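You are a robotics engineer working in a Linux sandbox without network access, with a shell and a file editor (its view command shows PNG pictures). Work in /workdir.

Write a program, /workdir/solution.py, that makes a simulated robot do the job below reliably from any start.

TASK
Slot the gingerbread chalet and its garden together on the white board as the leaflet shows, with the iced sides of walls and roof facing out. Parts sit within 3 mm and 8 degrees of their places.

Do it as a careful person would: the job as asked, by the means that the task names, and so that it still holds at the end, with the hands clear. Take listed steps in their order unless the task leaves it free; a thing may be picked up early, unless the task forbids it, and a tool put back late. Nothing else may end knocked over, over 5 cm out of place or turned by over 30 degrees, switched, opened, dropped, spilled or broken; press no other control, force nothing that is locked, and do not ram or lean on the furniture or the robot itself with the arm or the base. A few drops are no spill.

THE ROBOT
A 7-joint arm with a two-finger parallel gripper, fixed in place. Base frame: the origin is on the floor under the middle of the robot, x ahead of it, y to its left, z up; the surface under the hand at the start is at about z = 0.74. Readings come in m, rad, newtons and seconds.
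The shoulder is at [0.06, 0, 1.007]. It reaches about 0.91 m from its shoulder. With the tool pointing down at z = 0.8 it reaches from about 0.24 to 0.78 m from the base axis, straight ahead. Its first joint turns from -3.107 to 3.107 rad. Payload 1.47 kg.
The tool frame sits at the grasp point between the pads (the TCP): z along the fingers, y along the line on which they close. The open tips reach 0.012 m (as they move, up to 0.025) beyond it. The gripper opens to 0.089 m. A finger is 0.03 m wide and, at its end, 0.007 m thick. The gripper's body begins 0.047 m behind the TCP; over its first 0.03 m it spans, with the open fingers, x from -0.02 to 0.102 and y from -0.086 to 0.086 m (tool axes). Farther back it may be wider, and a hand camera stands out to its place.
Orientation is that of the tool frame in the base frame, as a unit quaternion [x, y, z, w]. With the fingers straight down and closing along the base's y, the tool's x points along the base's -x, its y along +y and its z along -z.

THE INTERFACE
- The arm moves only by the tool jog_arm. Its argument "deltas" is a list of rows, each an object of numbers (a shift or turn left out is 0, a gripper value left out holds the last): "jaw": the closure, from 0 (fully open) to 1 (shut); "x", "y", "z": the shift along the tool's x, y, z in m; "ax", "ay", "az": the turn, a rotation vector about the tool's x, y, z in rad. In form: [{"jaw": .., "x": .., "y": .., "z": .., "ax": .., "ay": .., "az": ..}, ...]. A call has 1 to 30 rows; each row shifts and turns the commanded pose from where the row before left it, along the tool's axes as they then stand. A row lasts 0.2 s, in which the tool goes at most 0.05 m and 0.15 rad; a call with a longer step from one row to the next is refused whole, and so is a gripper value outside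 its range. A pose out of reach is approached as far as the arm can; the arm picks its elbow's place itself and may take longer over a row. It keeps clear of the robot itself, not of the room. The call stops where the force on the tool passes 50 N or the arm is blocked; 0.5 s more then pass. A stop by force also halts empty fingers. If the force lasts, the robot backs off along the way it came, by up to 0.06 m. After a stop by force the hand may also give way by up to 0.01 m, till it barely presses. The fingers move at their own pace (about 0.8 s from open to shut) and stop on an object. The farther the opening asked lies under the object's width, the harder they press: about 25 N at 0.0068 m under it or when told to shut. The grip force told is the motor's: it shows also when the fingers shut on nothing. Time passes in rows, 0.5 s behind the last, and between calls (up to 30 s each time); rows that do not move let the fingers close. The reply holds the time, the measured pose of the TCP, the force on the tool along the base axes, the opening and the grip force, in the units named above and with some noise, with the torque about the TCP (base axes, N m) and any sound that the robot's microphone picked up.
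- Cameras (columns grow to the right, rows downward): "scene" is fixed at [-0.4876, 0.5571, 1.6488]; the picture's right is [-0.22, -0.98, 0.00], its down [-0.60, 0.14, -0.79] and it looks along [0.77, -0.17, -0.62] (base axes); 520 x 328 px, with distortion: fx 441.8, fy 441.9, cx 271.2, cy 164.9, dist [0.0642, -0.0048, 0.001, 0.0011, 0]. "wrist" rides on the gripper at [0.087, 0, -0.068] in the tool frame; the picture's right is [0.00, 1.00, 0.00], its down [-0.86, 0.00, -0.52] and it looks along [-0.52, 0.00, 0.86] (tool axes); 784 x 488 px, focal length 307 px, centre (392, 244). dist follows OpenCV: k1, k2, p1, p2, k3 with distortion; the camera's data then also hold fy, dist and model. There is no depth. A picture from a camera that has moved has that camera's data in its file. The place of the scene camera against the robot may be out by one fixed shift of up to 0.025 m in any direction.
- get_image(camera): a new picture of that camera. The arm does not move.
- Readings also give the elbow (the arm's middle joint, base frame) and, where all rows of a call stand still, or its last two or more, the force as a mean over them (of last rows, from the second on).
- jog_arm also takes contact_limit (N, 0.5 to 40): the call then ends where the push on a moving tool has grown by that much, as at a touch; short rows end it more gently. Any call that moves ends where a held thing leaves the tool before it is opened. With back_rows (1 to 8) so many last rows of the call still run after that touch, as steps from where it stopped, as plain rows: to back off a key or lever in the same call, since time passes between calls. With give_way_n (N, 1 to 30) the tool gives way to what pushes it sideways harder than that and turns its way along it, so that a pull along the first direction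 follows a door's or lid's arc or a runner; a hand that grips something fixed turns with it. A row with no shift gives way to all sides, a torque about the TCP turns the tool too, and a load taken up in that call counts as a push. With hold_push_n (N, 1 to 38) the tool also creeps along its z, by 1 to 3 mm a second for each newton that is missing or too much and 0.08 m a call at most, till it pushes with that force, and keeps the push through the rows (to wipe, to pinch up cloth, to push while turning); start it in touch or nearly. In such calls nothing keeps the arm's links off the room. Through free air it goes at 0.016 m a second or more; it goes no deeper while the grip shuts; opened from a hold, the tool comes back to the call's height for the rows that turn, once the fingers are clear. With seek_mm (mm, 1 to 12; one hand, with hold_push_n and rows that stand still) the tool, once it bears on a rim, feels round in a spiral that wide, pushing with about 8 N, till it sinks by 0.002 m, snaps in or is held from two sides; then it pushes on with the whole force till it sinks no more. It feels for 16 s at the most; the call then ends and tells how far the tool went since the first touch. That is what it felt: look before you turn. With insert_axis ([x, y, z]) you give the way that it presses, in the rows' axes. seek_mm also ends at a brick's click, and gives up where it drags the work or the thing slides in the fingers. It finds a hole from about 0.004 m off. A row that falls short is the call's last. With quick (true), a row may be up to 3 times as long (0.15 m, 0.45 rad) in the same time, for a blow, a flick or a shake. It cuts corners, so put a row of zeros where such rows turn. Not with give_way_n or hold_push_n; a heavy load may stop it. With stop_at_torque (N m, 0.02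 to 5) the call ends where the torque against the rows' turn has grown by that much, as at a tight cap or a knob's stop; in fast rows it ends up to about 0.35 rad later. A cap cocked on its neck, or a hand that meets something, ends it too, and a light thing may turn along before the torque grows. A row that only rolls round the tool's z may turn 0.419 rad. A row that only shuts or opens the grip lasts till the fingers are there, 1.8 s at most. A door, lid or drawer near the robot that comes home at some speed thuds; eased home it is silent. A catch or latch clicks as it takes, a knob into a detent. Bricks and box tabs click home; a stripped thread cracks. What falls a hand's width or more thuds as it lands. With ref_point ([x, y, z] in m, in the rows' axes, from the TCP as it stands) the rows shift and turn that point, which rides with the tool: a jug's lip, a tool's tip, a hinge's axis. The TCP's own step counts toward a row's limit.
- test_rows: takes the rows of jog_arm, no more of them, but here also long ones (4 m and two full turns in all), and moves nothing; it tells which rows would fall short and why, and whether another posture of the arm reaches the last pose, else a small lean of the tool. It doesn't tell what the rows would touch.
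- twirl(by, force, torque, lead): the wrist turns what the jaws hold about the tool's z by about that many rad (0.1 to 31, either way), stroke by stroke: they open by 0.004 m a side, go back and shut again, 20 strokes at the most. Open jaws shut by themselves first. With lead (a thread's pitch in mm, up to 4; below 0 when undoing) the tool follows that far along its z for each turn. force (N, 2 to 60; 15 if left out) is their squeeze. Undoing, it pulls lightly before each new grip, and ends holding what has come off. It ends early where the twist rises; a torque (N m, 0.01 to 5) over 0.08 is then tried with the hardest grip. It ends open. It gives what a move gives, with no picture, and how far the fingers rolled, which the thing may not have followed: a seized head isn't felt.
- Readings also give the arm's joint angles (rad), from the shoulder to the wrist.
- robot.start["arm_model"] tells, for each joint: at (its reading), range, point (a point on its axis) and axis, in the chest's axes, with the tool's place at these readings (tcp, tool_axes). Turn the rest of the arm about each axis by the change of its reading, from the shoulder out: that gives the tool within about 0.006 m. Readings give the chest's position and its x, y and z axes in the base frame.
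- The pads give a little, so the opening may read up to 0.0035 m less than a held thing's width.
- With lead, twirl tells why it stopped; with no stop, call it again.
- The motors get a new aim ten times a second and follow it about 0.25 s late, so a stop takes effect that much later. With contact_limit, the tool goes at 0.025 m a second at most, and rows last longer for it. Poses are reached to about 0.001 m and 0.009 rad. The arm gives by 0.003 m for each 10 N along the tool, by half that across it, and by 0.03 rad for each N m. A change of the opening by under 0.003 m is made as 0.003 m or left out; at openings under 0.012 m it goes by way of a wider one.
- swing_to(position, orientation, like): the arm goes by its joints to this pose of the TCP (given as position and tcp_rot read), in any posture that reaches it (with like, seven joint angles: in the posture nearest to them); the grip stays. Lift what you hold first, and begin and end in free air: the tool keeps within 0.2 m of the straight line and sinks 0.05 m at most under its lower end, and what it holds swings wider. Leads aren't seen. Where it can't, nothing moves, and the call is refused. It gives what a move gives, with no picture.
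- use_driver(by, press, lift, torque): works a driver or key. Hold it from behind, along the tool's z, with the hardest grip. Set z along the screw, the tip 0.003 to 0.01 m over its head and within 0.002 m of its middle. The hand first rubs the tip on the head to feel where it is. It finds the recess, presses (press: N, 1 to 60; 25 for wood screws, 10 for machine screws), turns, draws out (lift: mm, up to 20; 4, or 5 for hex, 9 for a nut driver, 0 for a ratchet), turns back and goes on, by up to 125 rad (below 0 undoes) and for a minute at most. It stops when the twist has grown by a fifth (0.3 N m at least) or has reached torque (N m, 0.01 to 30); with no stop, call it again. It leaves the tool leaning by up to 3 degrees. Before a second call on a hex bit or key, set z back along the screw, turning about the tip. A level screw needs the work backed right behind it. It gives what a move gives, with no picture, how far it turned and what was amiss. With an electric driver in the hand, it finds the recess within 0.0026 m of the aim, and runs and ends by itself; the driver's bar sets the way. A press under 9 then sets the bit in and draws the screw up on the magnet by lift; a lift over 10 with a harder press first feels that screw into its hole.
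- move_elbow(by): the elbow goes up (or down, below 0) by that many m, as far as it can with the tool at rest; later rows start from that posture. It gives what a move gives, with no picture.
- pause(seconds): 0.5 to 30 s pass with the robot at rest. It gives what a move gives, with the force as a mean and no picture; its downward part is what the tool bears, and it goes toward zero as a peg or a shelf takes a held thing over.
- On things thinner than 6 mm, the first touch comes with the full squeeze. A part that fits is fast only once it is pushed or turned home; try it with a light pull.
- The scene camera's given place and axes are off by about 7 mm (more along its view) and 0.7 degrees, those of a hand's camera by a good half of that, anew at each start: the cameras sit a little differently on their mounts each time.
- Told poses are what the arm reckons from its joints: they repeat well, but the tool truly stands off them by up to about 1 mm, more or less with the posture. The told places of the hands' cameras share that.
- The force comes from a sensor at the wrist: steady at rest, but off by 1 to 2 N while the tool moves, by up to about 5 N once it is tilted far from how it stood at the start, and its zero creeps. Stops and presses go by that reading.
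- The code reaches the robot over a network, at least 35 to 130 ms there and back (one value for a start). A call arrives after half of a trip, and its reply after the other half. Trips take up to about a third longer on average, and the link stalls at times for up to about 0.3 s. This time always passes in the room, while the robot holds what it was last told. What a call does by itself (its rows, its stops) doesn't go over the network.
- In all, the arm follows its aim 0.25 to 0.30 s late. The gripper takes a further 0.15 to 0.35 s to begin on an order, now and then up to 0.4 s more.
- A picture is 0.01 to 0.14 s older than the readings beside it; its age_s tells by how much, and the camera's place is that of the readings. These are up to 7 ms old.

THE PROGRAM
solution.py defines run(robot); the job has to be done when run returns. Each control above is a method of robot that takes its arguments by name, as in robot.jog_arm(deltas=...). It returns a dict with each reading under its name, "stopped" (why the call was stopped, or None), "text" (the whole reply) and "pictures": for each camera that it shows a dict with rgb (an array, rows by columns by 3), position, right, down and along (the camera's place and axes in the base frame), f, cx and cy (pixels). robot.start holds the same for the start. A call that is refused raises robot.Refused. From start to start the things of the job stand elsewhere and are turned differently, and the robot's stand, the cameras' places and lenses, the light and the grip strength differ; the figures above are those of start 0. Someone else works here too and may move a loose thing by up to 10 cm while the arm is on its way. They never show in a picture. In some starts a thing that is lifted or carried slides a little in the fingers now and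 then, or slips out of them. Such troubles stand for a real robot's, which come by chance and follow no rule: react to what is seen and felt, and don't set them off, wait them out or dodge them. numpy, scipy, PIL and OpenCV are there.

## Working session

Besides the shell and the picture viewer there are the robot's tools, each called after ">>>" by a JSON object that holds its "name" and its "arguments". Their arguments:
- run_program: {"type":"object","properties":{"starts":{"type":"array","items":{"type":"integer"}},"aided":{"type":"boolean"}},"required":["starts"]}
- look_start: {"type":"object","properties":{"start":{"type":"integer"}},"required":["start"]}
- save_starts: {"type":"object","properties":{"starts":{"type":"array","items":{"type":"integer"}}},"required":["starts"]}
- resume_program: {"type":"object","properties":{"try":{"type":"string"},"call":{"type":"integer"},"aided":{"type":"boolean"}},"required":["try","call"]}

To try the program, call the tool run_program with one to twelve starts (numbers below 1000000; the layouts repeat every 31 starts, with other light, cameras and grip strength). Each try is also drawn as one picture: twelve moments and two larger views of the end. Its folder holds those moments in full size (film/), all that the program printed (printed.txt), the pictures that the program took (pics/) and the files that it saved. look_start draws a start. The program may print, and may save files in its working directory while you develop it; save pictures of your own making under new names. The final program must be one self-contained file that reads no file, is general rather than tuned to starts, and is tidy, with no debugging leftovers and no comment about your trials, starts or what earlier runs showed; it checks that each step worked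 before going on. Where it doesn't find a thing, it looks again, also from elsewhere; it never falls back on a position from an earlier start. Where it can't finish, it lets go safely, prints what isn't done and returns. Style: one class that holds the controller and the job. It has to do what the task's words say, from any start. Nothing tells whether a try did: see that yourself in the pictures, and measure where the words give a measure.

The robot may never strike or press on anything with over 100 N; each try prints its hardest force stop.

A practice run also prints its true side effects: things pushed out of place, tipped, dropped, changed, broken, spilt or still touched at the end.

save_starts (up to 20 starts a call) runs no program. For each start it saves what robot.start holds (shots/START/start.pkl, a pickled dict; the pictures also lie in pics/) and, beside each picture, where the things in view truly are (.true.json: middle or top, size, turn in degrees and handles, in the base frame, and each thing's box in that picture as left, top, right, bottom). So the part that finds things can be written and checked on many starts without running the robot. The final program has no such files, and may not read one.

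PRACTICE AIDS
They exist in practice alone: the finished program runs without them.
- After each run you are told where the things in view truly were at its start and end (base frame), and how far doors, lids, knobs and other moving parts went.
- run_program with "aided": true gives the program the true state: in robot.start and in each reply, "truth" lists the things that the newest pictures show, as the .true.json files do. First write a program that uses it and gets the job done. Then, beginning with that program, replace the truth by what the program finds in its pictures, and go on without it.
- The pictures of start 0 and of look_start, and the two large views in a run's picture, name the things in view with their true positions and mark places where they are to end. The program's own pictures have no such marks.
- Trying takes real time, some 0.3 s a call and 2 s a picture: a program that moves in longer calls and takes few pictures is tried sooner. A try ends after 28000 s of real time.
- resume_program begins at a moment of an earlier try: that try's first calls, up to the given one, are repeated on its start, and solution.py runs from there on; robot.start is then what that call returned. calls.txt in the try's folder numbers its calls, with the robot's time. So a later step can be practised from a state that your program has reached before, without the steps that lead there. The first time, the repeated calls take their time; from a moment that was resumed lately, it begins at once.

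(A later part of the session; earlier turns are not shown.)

```bash
cd /workdir; cat src/10_motion.py src/20_look.py | grep -v '#DEV$' | head -c 29900
```

```text
SHOULDER = np.array([0.06, 0.0, 1.007])
TABLE_GUESS = 0.74
STRAIGHT = 0.645
ROOM = 4.5 * MM
SLANT = 0.06
SCATTER = 0.4 * MM


def azimuth(p):
    return np.arctan2(p[1] - SHOULDER[1], p[0] - SHOULDER[0])


def radius_of(p):
    return norm(level(p - SHOULDER))


def polar(az, radius, z):
    return np.array([SHOULDER[0] + radius * np.cos(az), SHOULDER[1] + radius * np.sin(az), z])


def lean_and_heading(R):
    """Splits tool axes into a lean (rotation vector) and the heading of the upright tool."""
    axis = np.array([R[1, 2], -R[0, 2], 0.0])
    lean = unit(axis) * np.arctan2(norm(axis), -R[2, 2])
    x = rot(-lean) @ R[:3, 0]
    return lean, np.arctan2(-x[1], -x[0])


def winding(M):
    """The heading counted from the outward direction; the last joint is centred at pi."""
    return (lean_and_heading(M)[1] - azimuth(M[:3, 3])) % (2 * PI)


def stretch(M):
    """Distance from the shoulder to the wrist at this tool pose; the arm is straight at 0.65."""
    flange = M[:3, 3] - 0.247 * M[:3, 2] - SHOULDER
    along = flange @ M[:3, 2]
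    return np.hypot(along, norm(flange - along * M[:3, 2]) - 0.076)


def within_reach(M):
    """The pose, drawn toward the robot as far as the arm needs."""
    while stretch(M) > STRAIGHT - 5 * MM and radius_of(M[:3, 3]) > 0.3:
        M = shifted(M, -2 * MM * unit(level(M[:3, 3] - SHOULDER)))
    return M


def cramp(M):
    """Above zero where the wrist comes too near the robot's body, or so near to straight that it may turn over."""
    flange = M[:3, 3] - 0.247 * M[:3, 2] - SHOULDER
    tilt = np.arctan2(M[:3, 2] @ unit(level(flange)), -M[2, 2])
    out, up = norm(level(flange)) - 0.076 * np.cos(tilt), flange[2] - 0.076 * np.sin(tilt)
    span = np.hypot(out, up)
    bend = 1.35 + np.arctan2(up, out) - np.arccos(np.clip((span + 0.0347 / span) / 0.7024, -1, 1)) - tilt
    nearest = min(radius_of(p) for p in apply(M, [(0, 0, -0.25), (0.1, 0, -0.07)]))
    return max((0.22 - nearest) / 0.05, (0.3 - bend) / 0.15)


def strain(M):
    """How awkward a tool pose is for the arm; infinite if it is out of reach."""
    if stretch(M) > STRAIGHT:
        return np.inf
    return sum(max(0.0, x) ** 2 for x in ((stretch(M) - 0.61) / 0.025, (abs(winding(M) - PI) - 2.0) / 0.55, cramp(M)))


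def trespass(M, area):
    """A cost for a hand that sticks out of the area that is known to be clear."""
    corners = apply(M, list(itertools.product((-0.04, 0.11), (-0.06, 0.06), (-0.06,))))
    return (max(0.0, *(beyond(area, corner) - 0.04 for corner in corners)) / 0.05) ** 2


def cheapest(plans):
    return min(filter(None, plans), key=lambda plan: plan.cost, default=None)


class Trouble(Exception):
    """A step did not work out."""


class Lost(Trouble):
    """A thing does not show anywhere."""

    def __init__(self, kind):
        super().__init__(f"no {kind} is in sight")


class Astray(Trouble):
    """A thing is not where it was."""

    def __init__(self, thing):
        super().__init__(f"the {thing.kind} is not where it was")
        self.thing = thing


class ChaletBuilder:
    def __init__(self, robot):
        self.robot, self.arm = robot, robot.start["arm_model"]
        self.things, self.board, self.missing, self.vacant = [], None, [], []
        self.held = self.held_width = self.grip = self.origin = None
        self.note(robot.start)
        self.aim, self.doubt = self.tool.copy(), SCATTER ** 2
        self.mount = inv(self.tool) @ self.told_camera(robot.start["pictures"]["wrist"])
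        self.mount_error = np.eye(4)
        self.table = TABLE_GUESS
        self.white, self.surveyed = None, False

    # ------------------------------------------------------------------ moving

    def note(self, reply):
        self.reply = reply
        self.note_tool(pose(reply["position"], Rotation.from_quat(reply["tcp_rot"]).as_matrix()))
        self.opening, self.squeeze = reply["opening"], reply["finger_force"]
        self.force = np.array(reply.get("mean force", reply["ft_force"]))
        self.joints = np.array(reply["joint angles"])

    def note_tool(self, M):
        self.tool = M
        if self.held is not None:
            self.held.pose = M @ self.grip

    def rows(self, path, step, turn):
        """Rows that lead from the commanded pose through the poses of the path, and where each ends."""
        rows, ends, at = [], [], self.aim
        for goal in path:
            shift, spin = goal[:3, 3] - at[:3, 3], rotvec(inv(at) @ goal)
            count = max(1, int(np.ceil(max(norm(shift) / step, norm(spin) / turn) - 1e-6)))
            for _ in range(count):
                rows.append(dict(zip(("x", "y", "z", "ax", "ay", "az"),
                                     map(float, np.r_[shift @ at[:3, :3], spin] / count))))
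                at = pose(at[:3, 3] + shift / count, at[:3, :3] @ rot(spin / count))
                ends.append(at)
        return rows, ends

    def move(self, *path, step=0.04, turn=0.14, limit=None, settle=0):
        """Follows the path; False if a touch, a lost part or the arm's reach ended it early."""
        rows, ends = self.rows(path, step, turn)
        length = sum(norm([r["x"], r["y"], r["z"]]) + 0.2 * norm([r["ax"], r["ay"], r["az"]]) for r in rows)
        rows += [{}] * settle
        options = {} if limit is None else dict(contact_limit=float(limit))
        for first in range(0, len(rows), 30):
            self.note(self.robot.jog_arm(deltas=rows[first:first + 30], **options))
            if self.reply["stopped"] or "out of reach" in self.reply["text"]:
                self.aim, self.doubt = self.tool.copy(), MM ** 2
                return False
        self.follow(ends[-1], length)
        return True

    def follow(self, aim, length):
        """Keeps the reckoned command true: it drifts on long ways, while each landing only scatters about it."""
        self.doubt += 4e-6 * length
        gain = self.doubt / (self.doubt + SCATTER ** 2)
        self.aim, self.doubt = aim @ twist(gain * untwist(inv(aim) @ self.tool)), self.doubt * (1 - gain)

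    def set_jaw(self, opening):
        self.note(self.robot.jog_arm(deltas=[dict(jaw=float(np.clip(1 - opening / FULL, 0, 1)))]))

    def rest(self):
        self.note(self.robot.pause(seconds=0.5))

    def creep(self, goal, way, limit, leeway=0.0):
        """Goes along the way to the goal in short steps until the push passes the limit; returns what is left.

        At a slanting touch it steps aside, within the leeway, instead of going on."""
        def left(M):
            return (goal[:3, 3] - M[:3, 3]) @ way

        self.rest()
        free, asides, first = self.force, 0, goal[:3, 3]
        for _ in range(2 * int(left(self.tool) / MM) + 12):
            if norm(self.force - free) > 0.4:
                self.rest()
            load = self.force - free
            push = -load @ way
            side = load + push * way
            if norm(load) < 0.4:
                free = free + 0.2 * load
            if left(self.tool) < 0.3 * MM:
                break
            aside = shifted(goal, 0.45 * MM * unit(side))
            if asides < 3 and norm(side) > max(0.45, 0.25 * push) and norm(aside[:3, 3] - first) < leeway:
                goal, step, asides = aside, 0.0, asides + 1
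            elif push > limit:
                break
            else:
                step, asides = 0.9 * MM, 0
            if not self.move(shifted(goal, way * (step - left(self.aim)))):
                break
        return left(self.tool)

    def hang(self, M):
        """How far the hand and what it holds reach below the TCP at this pose."""
        points = [hand_corners(M, self.opening)]
        if self.held is not None:
            points.append(apply(M @ self.grip, self.held.shape.points))
        return M[2, 3] - np.vstack(points)[:, 2].min()

    def safe_height(self, goal):
        """The height at which the hand can go from here to the goal over everything on the table."""
        top = cloud(without(self.things + self.lost_house(), [self.held]))[:, 2].max(initial=self.table + 0.105)
        return top + 0.025 + max(self.hang(self.aim), self.hang(goal))

    def route(self, goal, height):
        """Up and round the robot to above the goal; the last joint never passes its stop."""
        start = self.aim
        (lean0, _), (lean1, _) = lean_and_heading(start), lean_and_heading(goal)
        turn0, turn1 = winding(start), winding(goal)
        if abs(self.joints[6]) > PI / 2:
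            turn0 = PI - self.joints[6] + wrap(turn0 - PI + self.joints[6])
        a, b = (np.array([azimuth(M[:3, 3]), radius_of(M[:3, 3]), max(M[2, 3], height), turn, *lean])
                for M, turn, lean in ((start, turn0, lean0), (goal, turn1, lean1)))
        d = b - a
        count = int(np.ceil(max(np.hypot(d[0] * max(a[1], b[1]), norm(d[1:3])) / 0.039,
                                (abs(d[0] + d[3]) + norm(d[4:])) / 0.135, 1)))
        return [within_reach(pose(polar(*s[:3]), rot(s[4:]) @ downward(s[0] + s[3])))
                for s in a + np.linspace(0, 1, count + 1)[:, None] * d]

    def travel(self, goal, roughly=False):
        """Goes over everything to above the goal, by way of the plain posture if the arm's joints run out."""
        for fresh_posture in (False, True):
            if fresh_posture:
                self.take_posture()
            if self.move(*self.route(goal, self.safe_height(goal)), settle=2):
                return
            if self.reply["stopped"]:
                self.check_hold()
                raise Trouble("the arm was stopped on its way")
        if not roughly:
            raise Trouble("the arm does not get there")

    def descend(self, goal, part=None):
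        """Goes to a pose that should be free, stopping at a touch, which casts doubt on the place of the part."""
        if self.move(goal, step=0.01, limit=4, settle=1):
            return
        if part is None:
            self.check_hold()
            raise Trouble("something is in the way")
        part.base, part.seat = None, None
        raise Astray(part)

    def tool_at(self, joints):
        """The tool's pose at these joint angles."""
        M = pose(self.reply["chest position"])
        for point, axis, turn in zip(self.arm["point"], self.arm["axis"], joints - self.arm["at"]):
            M = M @ pose(point, rot(turn * np.array(axis))) @ pose(-np.array(point))
        return M @ pose(self.arm["tcp"], np.transpose(self.arm["tool_axes"]))

    def take_posture(self):
        """Swings the arm, a little at a time and with the hand kept high, to its plain posture with the elbow up."""
        self.move(within_reach(shifted(self.aim, UP * max(0.0, self.table + 0.33 - self.aim[2, 3]))))
        plain = np.array([azimuth(self.tool[:3, 3]), -0.2, 0.0, 1.96, 0.0, 1.39, 0.0])
        shares = np.linspace(0, 1, int(np.abs(plain - self.joints).max() / 0.5) + 2)[1:, None]
        paths = [self.joints + shares * (plain - self.joints) - np.sin(PI * shares) * np.eye(7)[1] * back
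                 for back in (0.0, 0.2, 0.4, 0.6)]
        for joints in max(paths, key=lambda path: min(self.table + 0.26, *(self.tool_at(q)[2, 3] for q in path))):
            goal = self.tool_at(joints)
            with contextlib.suppress(self.robot.Refused):
                self.note(self.robot.swing_to(position=goal[:3, 3].tolist(), like=joints.tolist(),
                                              orientation=Rotation.from_matrix(goal[:3, :3]).as_quat().tolist()))
        self.aim, self.doubt = self.tool.copy(), MM ** 2

    def mind_posture(self):
        """Goes back to the plain posture if the elbow or the wrist has wandered far from it."""
        if abs(wrap(self.joints[0] - azimuth(self.tool[:3, 3]))) > 1.0 or self.joints[5] < 0:
            self.take_posture()



    # ------------------------------------------------------------------ seeing

    @staticmethod
    def told_camera(picture):
        u, _, v = np.linalg.svd(np.c_[picture["right"], picture["down"], picture["along"]])
        return pose(picture["position"], u @ v)

    def look(self):
        reply = self.robot.get_image(camera="wrist")
        picture = reply["pictures"]["wrist"]
        self.note_tool(self.told_camera(picture) @ inv(self.mount))
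        view = make_view(picture, self.tool @ self.mount @ self.mount_error, self.tool, self.opening)
        if self.white is None:
            self.white = white_of(view)
        return read_colours(view, self.white)

    def look_at(self, point, distance, turn, tilt):
        """A view of the point from that far; tilt 0 keeps the tool upright, more tilt looks further outward."""
        while True:
            R = downward(azimuth(point) + turn) @ rot(0, tilt, 0)
            goal = within_reach(pose(point - distance * R @ self.mount[:3, 2] - R @ self.mount[:3, 3], R))
            if tilt < 0.15 or cramp(goal) < 0.3:
                break
            tilt -= 0.1
        self.mind_posture()
        self.travel(goal, roughly=True)
        return self.look()

    def close_views(self, point):
        """Views of a place from all four sides, as far as the arm gets there."""
        return [self.look_at(point, 0.27, turn, tilt)
                for turn, tilt in ((PI / 2, 0.05), (PI, 0.0), (PI, 1.0), (1.5 * PI, 0.05))]

    def group(self, thing):
        """The thing with all that is slotted together with it; the rack or board comes last."""
        root = thing.base or thing
        return [t for t in self.things if t.base is root] + [root]

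    def lost_house(self):
        """The board and what is built on it, as long as they are missing."""
        return next((group for group in self.missing if group[-1] is self.board), [])

    def wanted(self):
        """The missing groups; no part is looked for while the house is missing."""
        return [self.lost_house()] if self.lost_house() else list(self.missing)

    def shift(self, things, change):
        for thing in things:
            thing.pose = change @ thing.pose

    def board_sightings(self):
        """Rough places of the board, from the fixed camera and then from a sweep of the wrist camera."""
        for az in (None, -1.0, -0.3, 0.4, 1.1, 1.8):
            if az is None:
                picture = self.robot.get_image(camera="scene")["pictures"]["scene"]
                view = make_view(picture, self.told_camera(picture))
            else:
                view = self.look_at(polar(az, 0.45, self.table), 0.45, PI, 0.45)
            for score, frame in detect([resting("board")], [read_colours(view, white_of(view))],
                                       polar(0, 0, self.table), 0.75, [], 4, 0.01)[:2]:
                if score > LEAST_MERIT["board"]:
                    yield np.r_[frame[:2, 3], self.table]

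    def find_board(self):
        """Looks at the board from above and tells its front from its back by the slots."""
        layout = [resting("board")]
        for place in self.board_sightings():
            for distance, turn in ((0.30, PI), (0.36, PI / 2)):
                self.white = None
                view = self.look_at(place, distance, turn, 0.2)
                for score, frame in detect(layout, [view], place, 0.15, [], 3, 0.01)[:1]:
                    ways = [frame @ layout[0].pose @ pose(R=rot(0, 0, yaw)) for yaw in (0, PI)]
                    if score > LEAST_MERIT["board"]:
                        self.board = thing_of("board", max(ways, key=lambda M: slot_darkness(M, view)))
                        self.things = [self.board]
                        return view
        raise Trouble("the board is not in sight")

    def calibrate(self, views):
        """Finds how the camera really sits on the hand from the views that show the board."""
        sightings = []
        for view in views:
            fit = fit_edges([self.board], self.board.pose, [view], [0.012] * 3 + [0.02] * 3,
                            [0.02, 0.014, 0.007, 0.003, MM])
            fit = fit_edges(moved([self.board], fit.change), fit.frame, [view], [0.02] * 3 + [0.05] * 3, [MM, MM])
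            fit.seen = inv(view.camera) @ fit.frame
            if fit.count > 120 and fit.support > 0.6:
                sightings.append((view.camera, fit))
        if len(sightings) < 4:
            raise Trouble("too few views show the board")
        error, board, misfit = hand_eye(sightings, self.board.pose)
        if np.median(misfit) > 2.5:
            raise Trouble("the views of the board disagree")
        self.mount_error = self.mount_error @ error
        for view in views:
            view.camera = view.camera @ error
        self.board.pose = board
        self.table = board[2, 3] - 16.5 * MM

    def survey(self):
        """Calibrates the camera and finds all the parts."""
        views = [self.find_board()]
        centre = self.board.pose[:3, 3]
        az = azimuth(centre)
        for point, distance, turn, tilt in ((centre, 0.24, 1.5 * PI, 0.0),
                                            (polar(az - 0.4, 0.52, self.table), 0.38, 1.5 * PI, 0.45),
                                            (polar(az - 0.75, 0.50, self.table), 0.38, PI, 0.55),
                                            (centre, 0.24, PI / 2, 0.45),
                                            (polar(az + 0.35, 0.52, self.table), 0.38, PI / 2, 0.45),
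                                            (polar(az + 0.65, 0.48, self.table), 0.38, PI, 0.55),
                                            (polar(az - 0.1, 0.60, self.table), 0.38, PI, 0.7)):
            views.append(self.look_at(point, distance, turn, tilt))
        self.calibrate(views)
        self.missing = [new_group(kind) for kind in KIT]
        self.search(views, centre, 0.65, first=True)
        self.sweep()
        self.read_icing(self.things, views)
        self.surveyed = True

    def candidates(self, group, views, centre, radius):
        """Where the views suggest that a missing group is: (merit, its things), the best first."""
        kind, found = group[-1].kind, []
        rise = 3 * MM if kind in SMALL else 0.0
        keep = 4 if len(group) > 1 else 14 if radius > 0.2 else 6
        for layout in layouts(group):
            for score, frame in detect(layout, views, np.r_[centre[:2], self.table + rise], radius, self.things,
                                       keep, 1.5 * MM + 1.5 * rise):
                things = moved(layout, frame)
                if not any(t.kind == kind and norm(middle(t) - middle(things[-1])) < 0.028 for t in self.things):
                    found.append((score / LEAST_MERIT[kind], things))
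        return sorted(found, key=lambda entry: -entry[0])

    def adopt(self, group, things):
        """Counts a missing group as found where these things were seen."""
        self.shift(group, things[-1].pose @ inv(group[-1].pose))
        self.things += group
        self.missing = without(self.missing, [group])

    def free_slots(self, kind):
        """The racks, each with its slots in which a part of this kind could be stood."""
        for rack in (t for t in self.things if t.kind == ("fir_rack" if kind in FIRS else "wall_rack")):
            slots = PARKING if kind in SMALL else [seat(*at) for part, *at in RACKS[rack.kind] if part == kind]
            yield rack, [s for s in slots if all(norm(t.seat[:3, 3] - s[:3, 3]) > 0.03 for t in self.group(rack)[:-1])]

    def find_part(self, part, views, place, radius):
        """How sure the views are of a missing part near a place, and the part there; it may have slid into a slot."""
        bases = [*self.free_slots(part.kind), (self.board, self.open_seats(part.kind))] if self.surveyed else []
        slots = [(base, s @ pose([along * MM, 0, 0])) for base, seats in bases for s in seats
                 for along in (range(-20, 21, 4) if part.kind in SMALL and base is not self.board else [0])
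                 if norm(level(apply(base.pose, s[:3, 3]) - place)) < radius + 0.03]
        score, things = detect_loose(part.kind, views, place, radius, self.things, [base.pose @ s for base, s in slots])
        part.base, part.seat = None, None
        if score > 1:
            part.face_down = part.kind == "plank" and not icing_on(things[0], 1, views, self.things)[1]
            for base, s in slots:
                off = inv(base.pose @ s) @ things[0].pose
                if base is not self.board and norm(off[:3, 3]) < 3 * MM and off[2, 2] > 0.99:
                    part.base, part.seat = base, s @ off
                elif norm(off[:3, 3]) < 2.2 * MM and off[2, 2] > 0.997 and not part.face_down:
                    part.base, part.seat = base, s
        return score, things

    def confirm(self, group, place, radius):
        """Looks closely about a place, and again at what shows there off the middle; True if the group is found."""
        root = group[-1]
        for last in (False, True):
            place = np.r_[place[:2], self.table]
            points = cloud(self.things + self.lost_house())
            top = points[norm(level(points - place)) < 0.05, 2].max(initial=self.table)
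            views = self.close_views(place + UP * max(0.02, top - self.table - 0.04))
            if root.kind in HANDLING:
                score, things = self.find_part(root, views, place, radius)
            else:
                score, things = (self.candidates(group, views, place, radius) + [(0.0, None)])[0]
            centred = last or score < 0.4 or norm(level(middle(things[-1]) - place)) < 0.04
            if score > 1 and (centred or root.kind not in SMALL):
                self.adopt(group, things)
                self.read_icing([root], views)
                return True
            if centred:
                return False
            place, radius = middle(things[-1]), 0.04

    def search(self, views, centre, radius, first=False):
        """Searches the views for the missing things; all but clear first sightings of big things get a closer look."""
        for group in self.wanted():
            kind, tried = group[-1].kind, []
            for score, things in self.candidates(group, views, centre, radius):
                place = middle(things[-1])
                if score < 0.35 or len(tried) >= (3 if first else 1):
                    break
                if any(norm(place - other) < 0.04 for other in tried):
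                    continue
                tried.append(place)
                if first and score > 1.25 and kind not in SMALL:
                    self.adopt(group, things)
                    break
                if self.confirm(group, place, 0.06):
                    break

    def sweep(self):
        """Looks over the whole table, piece by piece, and then all round the house, as long as something is missing."""
        az = azimuth(self.board.pose[:3, 3])
        for offset, (radius, tilt) in itertools.product((-0.4, 0.1, -0.9, 0.6, 1.1, -1.4), ((0.7, 0.9), (0.36, 0.3))):
            if self.missing:
                point = polar(np.clip(az + offset, -1.7, 1.7), radius, self.table)
                self.search([self.look_at(point, 0.33, PI + side, tilt) for side in (-0.4, 0.4)], point, 0.3)
        for x, y in ((0, -0.07), (0.1, 0.025), (0, 0.12), (-0.1, 0.025)):
            for group in self.wanted():
                self.confirm(group, apply(self.board.pose, [x, y, 0]), 0.12)

    def read_icing(self, parts, views):
        """Turns each wall and gable in the rack, as it is known, so that its iced face is on its -y side."""
        unread = [t for t in parts if t.kind in ICED and t.base is not self.board]
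        for aside in (None, 0.09, -0.09):
            if aside is not None and unread:
                rack = (unread[0].base or unread[0]).pose
                turn = (np.arctan2(rack[1, 1], rack[0, 1]) - azimuth(rack[:3, 3]) - PI / 2) % PI + PI / 2
                views = [self.look_at(apply(rack, [aside, 0, 0.02]), 0.3, turn, -0.15)]
            for part in list(unread):
                side = iced_side(part, views, without(self.things, [part]))
                if side:
                    part.pose = part.pose @ pose(R=rot(0, 0, PI * (side > 0)))
                    unread = without(unread, [part])

    def track(self, thing, views):
        """Refines where a thing is, with its group; False if the views don't show it near there."""
        group = self.group(thing)
        kind, others, frame = group[-1].kind, without(self.things, group), pose(middle(group[-1]))
        rise = 0.2 * MM if kind in SMALL else 0.7 * MM
        for reach, margin in ((5 * MM, 0.0), (14 * MM, 0.1)):
            fit = fit_edges(group, frame, views, [reach / 2, reach / 2, rise, 0.003, 0.003, 6 * reach],
                            [reach, reach / 2, 2 * MM, MM], others)
            if kind in LEAST_SUPPORT:
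                there = fit.count > 60 and fit.support > LEAST_SUPPORT[kind] + margin
            else:
                shown = [discounting(view, others) for view in views]
                coloured = merit(moved(group, fit.change), shown, others, fit) > 0.4 * LEAST_MERIT[kind]
                there = fit.support > (0.6 if coloured else 0.8 if kind in FIRS else 1.0) + margin
            if there:
                self.shift(group, fit.change)
                return True
        return False

    def relocate(self, thing):
        """Counts a thing that is no longer where it was as missing and looks for it."""
        group = self.group(thing)
        self.things = without(self.things, group)
        group = next((lost for lost in self.missing if lost[-1] is group[-1]), group)
        self.missing = without(self.missing, [group]) + [group]
        if not self.confirm(group, middle(group[-1]), 0.15):
            self.sweep()
        if self.lost_house():
            raise Lost("board")

    def measure_grip(self, view, first):
        """Refines how the held part sits in the fingers, in which it may have slid or turned."""
        part, others = self.held, without(self.things, [self.held])
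        frame = self.tool @ pose(UP * (tip_length(self.opening) - 0.008))

        def fit(x, z, turn, spread, widths):
            start = frame @ twist([x, 0, z, 0, turn, 0])
            model = thing_of(part.kind, start @ inv(frame) @ self.tool @ self.grip)
            found = fit_edges([model], start, [view], spread, widths, others)
            slide = np.abs(untwist(inv(frame) @ found.frame)) @ [20, 0, 10, 0, 0, 0]
            found.pose, found.score, found.slide = found.change @ model.pose, found.support + found.crosswise, slide
            return found

        roll = 0.04 if part.kind == "toadstool" else 0.006
        pitch = 0.04 if part.kind in SMALL else 0.015
        best = fit(0, 0, 0, [0.6 * MM, 0.7 * MM, 0.4 * MM, roll, pitch, 0.008] if first
                   else [0.2 * MM, 0.3 * MM, MM, roll, pitch, 0.004], [2 * MM, MM, MM])
        if best.score < 1.55:
            slid = max((fit(*start, [3 * MM, 0.7 * MM, 3 * MM, roll, 0.05, 0.008], [4 * MM, 2 * MM, MM, MM])
                        for start in itertools.product((0, -0.005, 0.005), (0, -0.005, 0.005, 0.01), (0, -0.1, 0.1))),
                       key=lambda f: f.score - f.slide)
            if slid.score - slid.slide > best.score + 0.15:
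                best = slid
        part.pose, self.grip = best.pose, inv(self.tool) @ best.pose

    def measure_seat(self, view, kind, base, place):
        """Where a seat of the board or rack is, going by the parts that carry a part of this kind."""
        if not self.track(base, [view]):
            raise Astray(base)
        frame = base.pose @ place
        carriers = [t for t in self.things if t.base is base and t.kind == HANDLING[kind].carrier
                    and norm(t.pose[:3, 3] - frame[:3, 3]) < 0.11]
        if not carriers:
            return frame
        fit = fit_edges(carriers, frame, [view], [0.5 * MM] * 3 + [0.004] * 3, [1.5 * MM, MM],
                        without(self.things, carriers))
        return fit.frame

    def sits(self, part, frame, views, support, allowance):
        """Whether the views show a part down in its seat at this frame."""
        way, others = HANDLING[part.kind], without(self.things, [part])
        starts = [lifted(frame, height) for height in np.arange(0, max(way.guided, way.short) + 5 * MM, 3 * MM)]
        fits = [fit_edges([thing_of(part.kind, M)], M, views, [MM, MM, 2 * MM, 0.03, 0.03, 0.015],
                          [3 * MM, 2 * MM, MM], others) for M in starts]
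        fit = max(fits, key=lambda f: f.support - 10 * abs((inv(frame) @ f.frame)[2, 3]))
        off = untwist(inv(frame) @ fit.frame)
        return fit.support > support and off[2] < allowance and norm(off[3:5]) < allowance / 0.045
```

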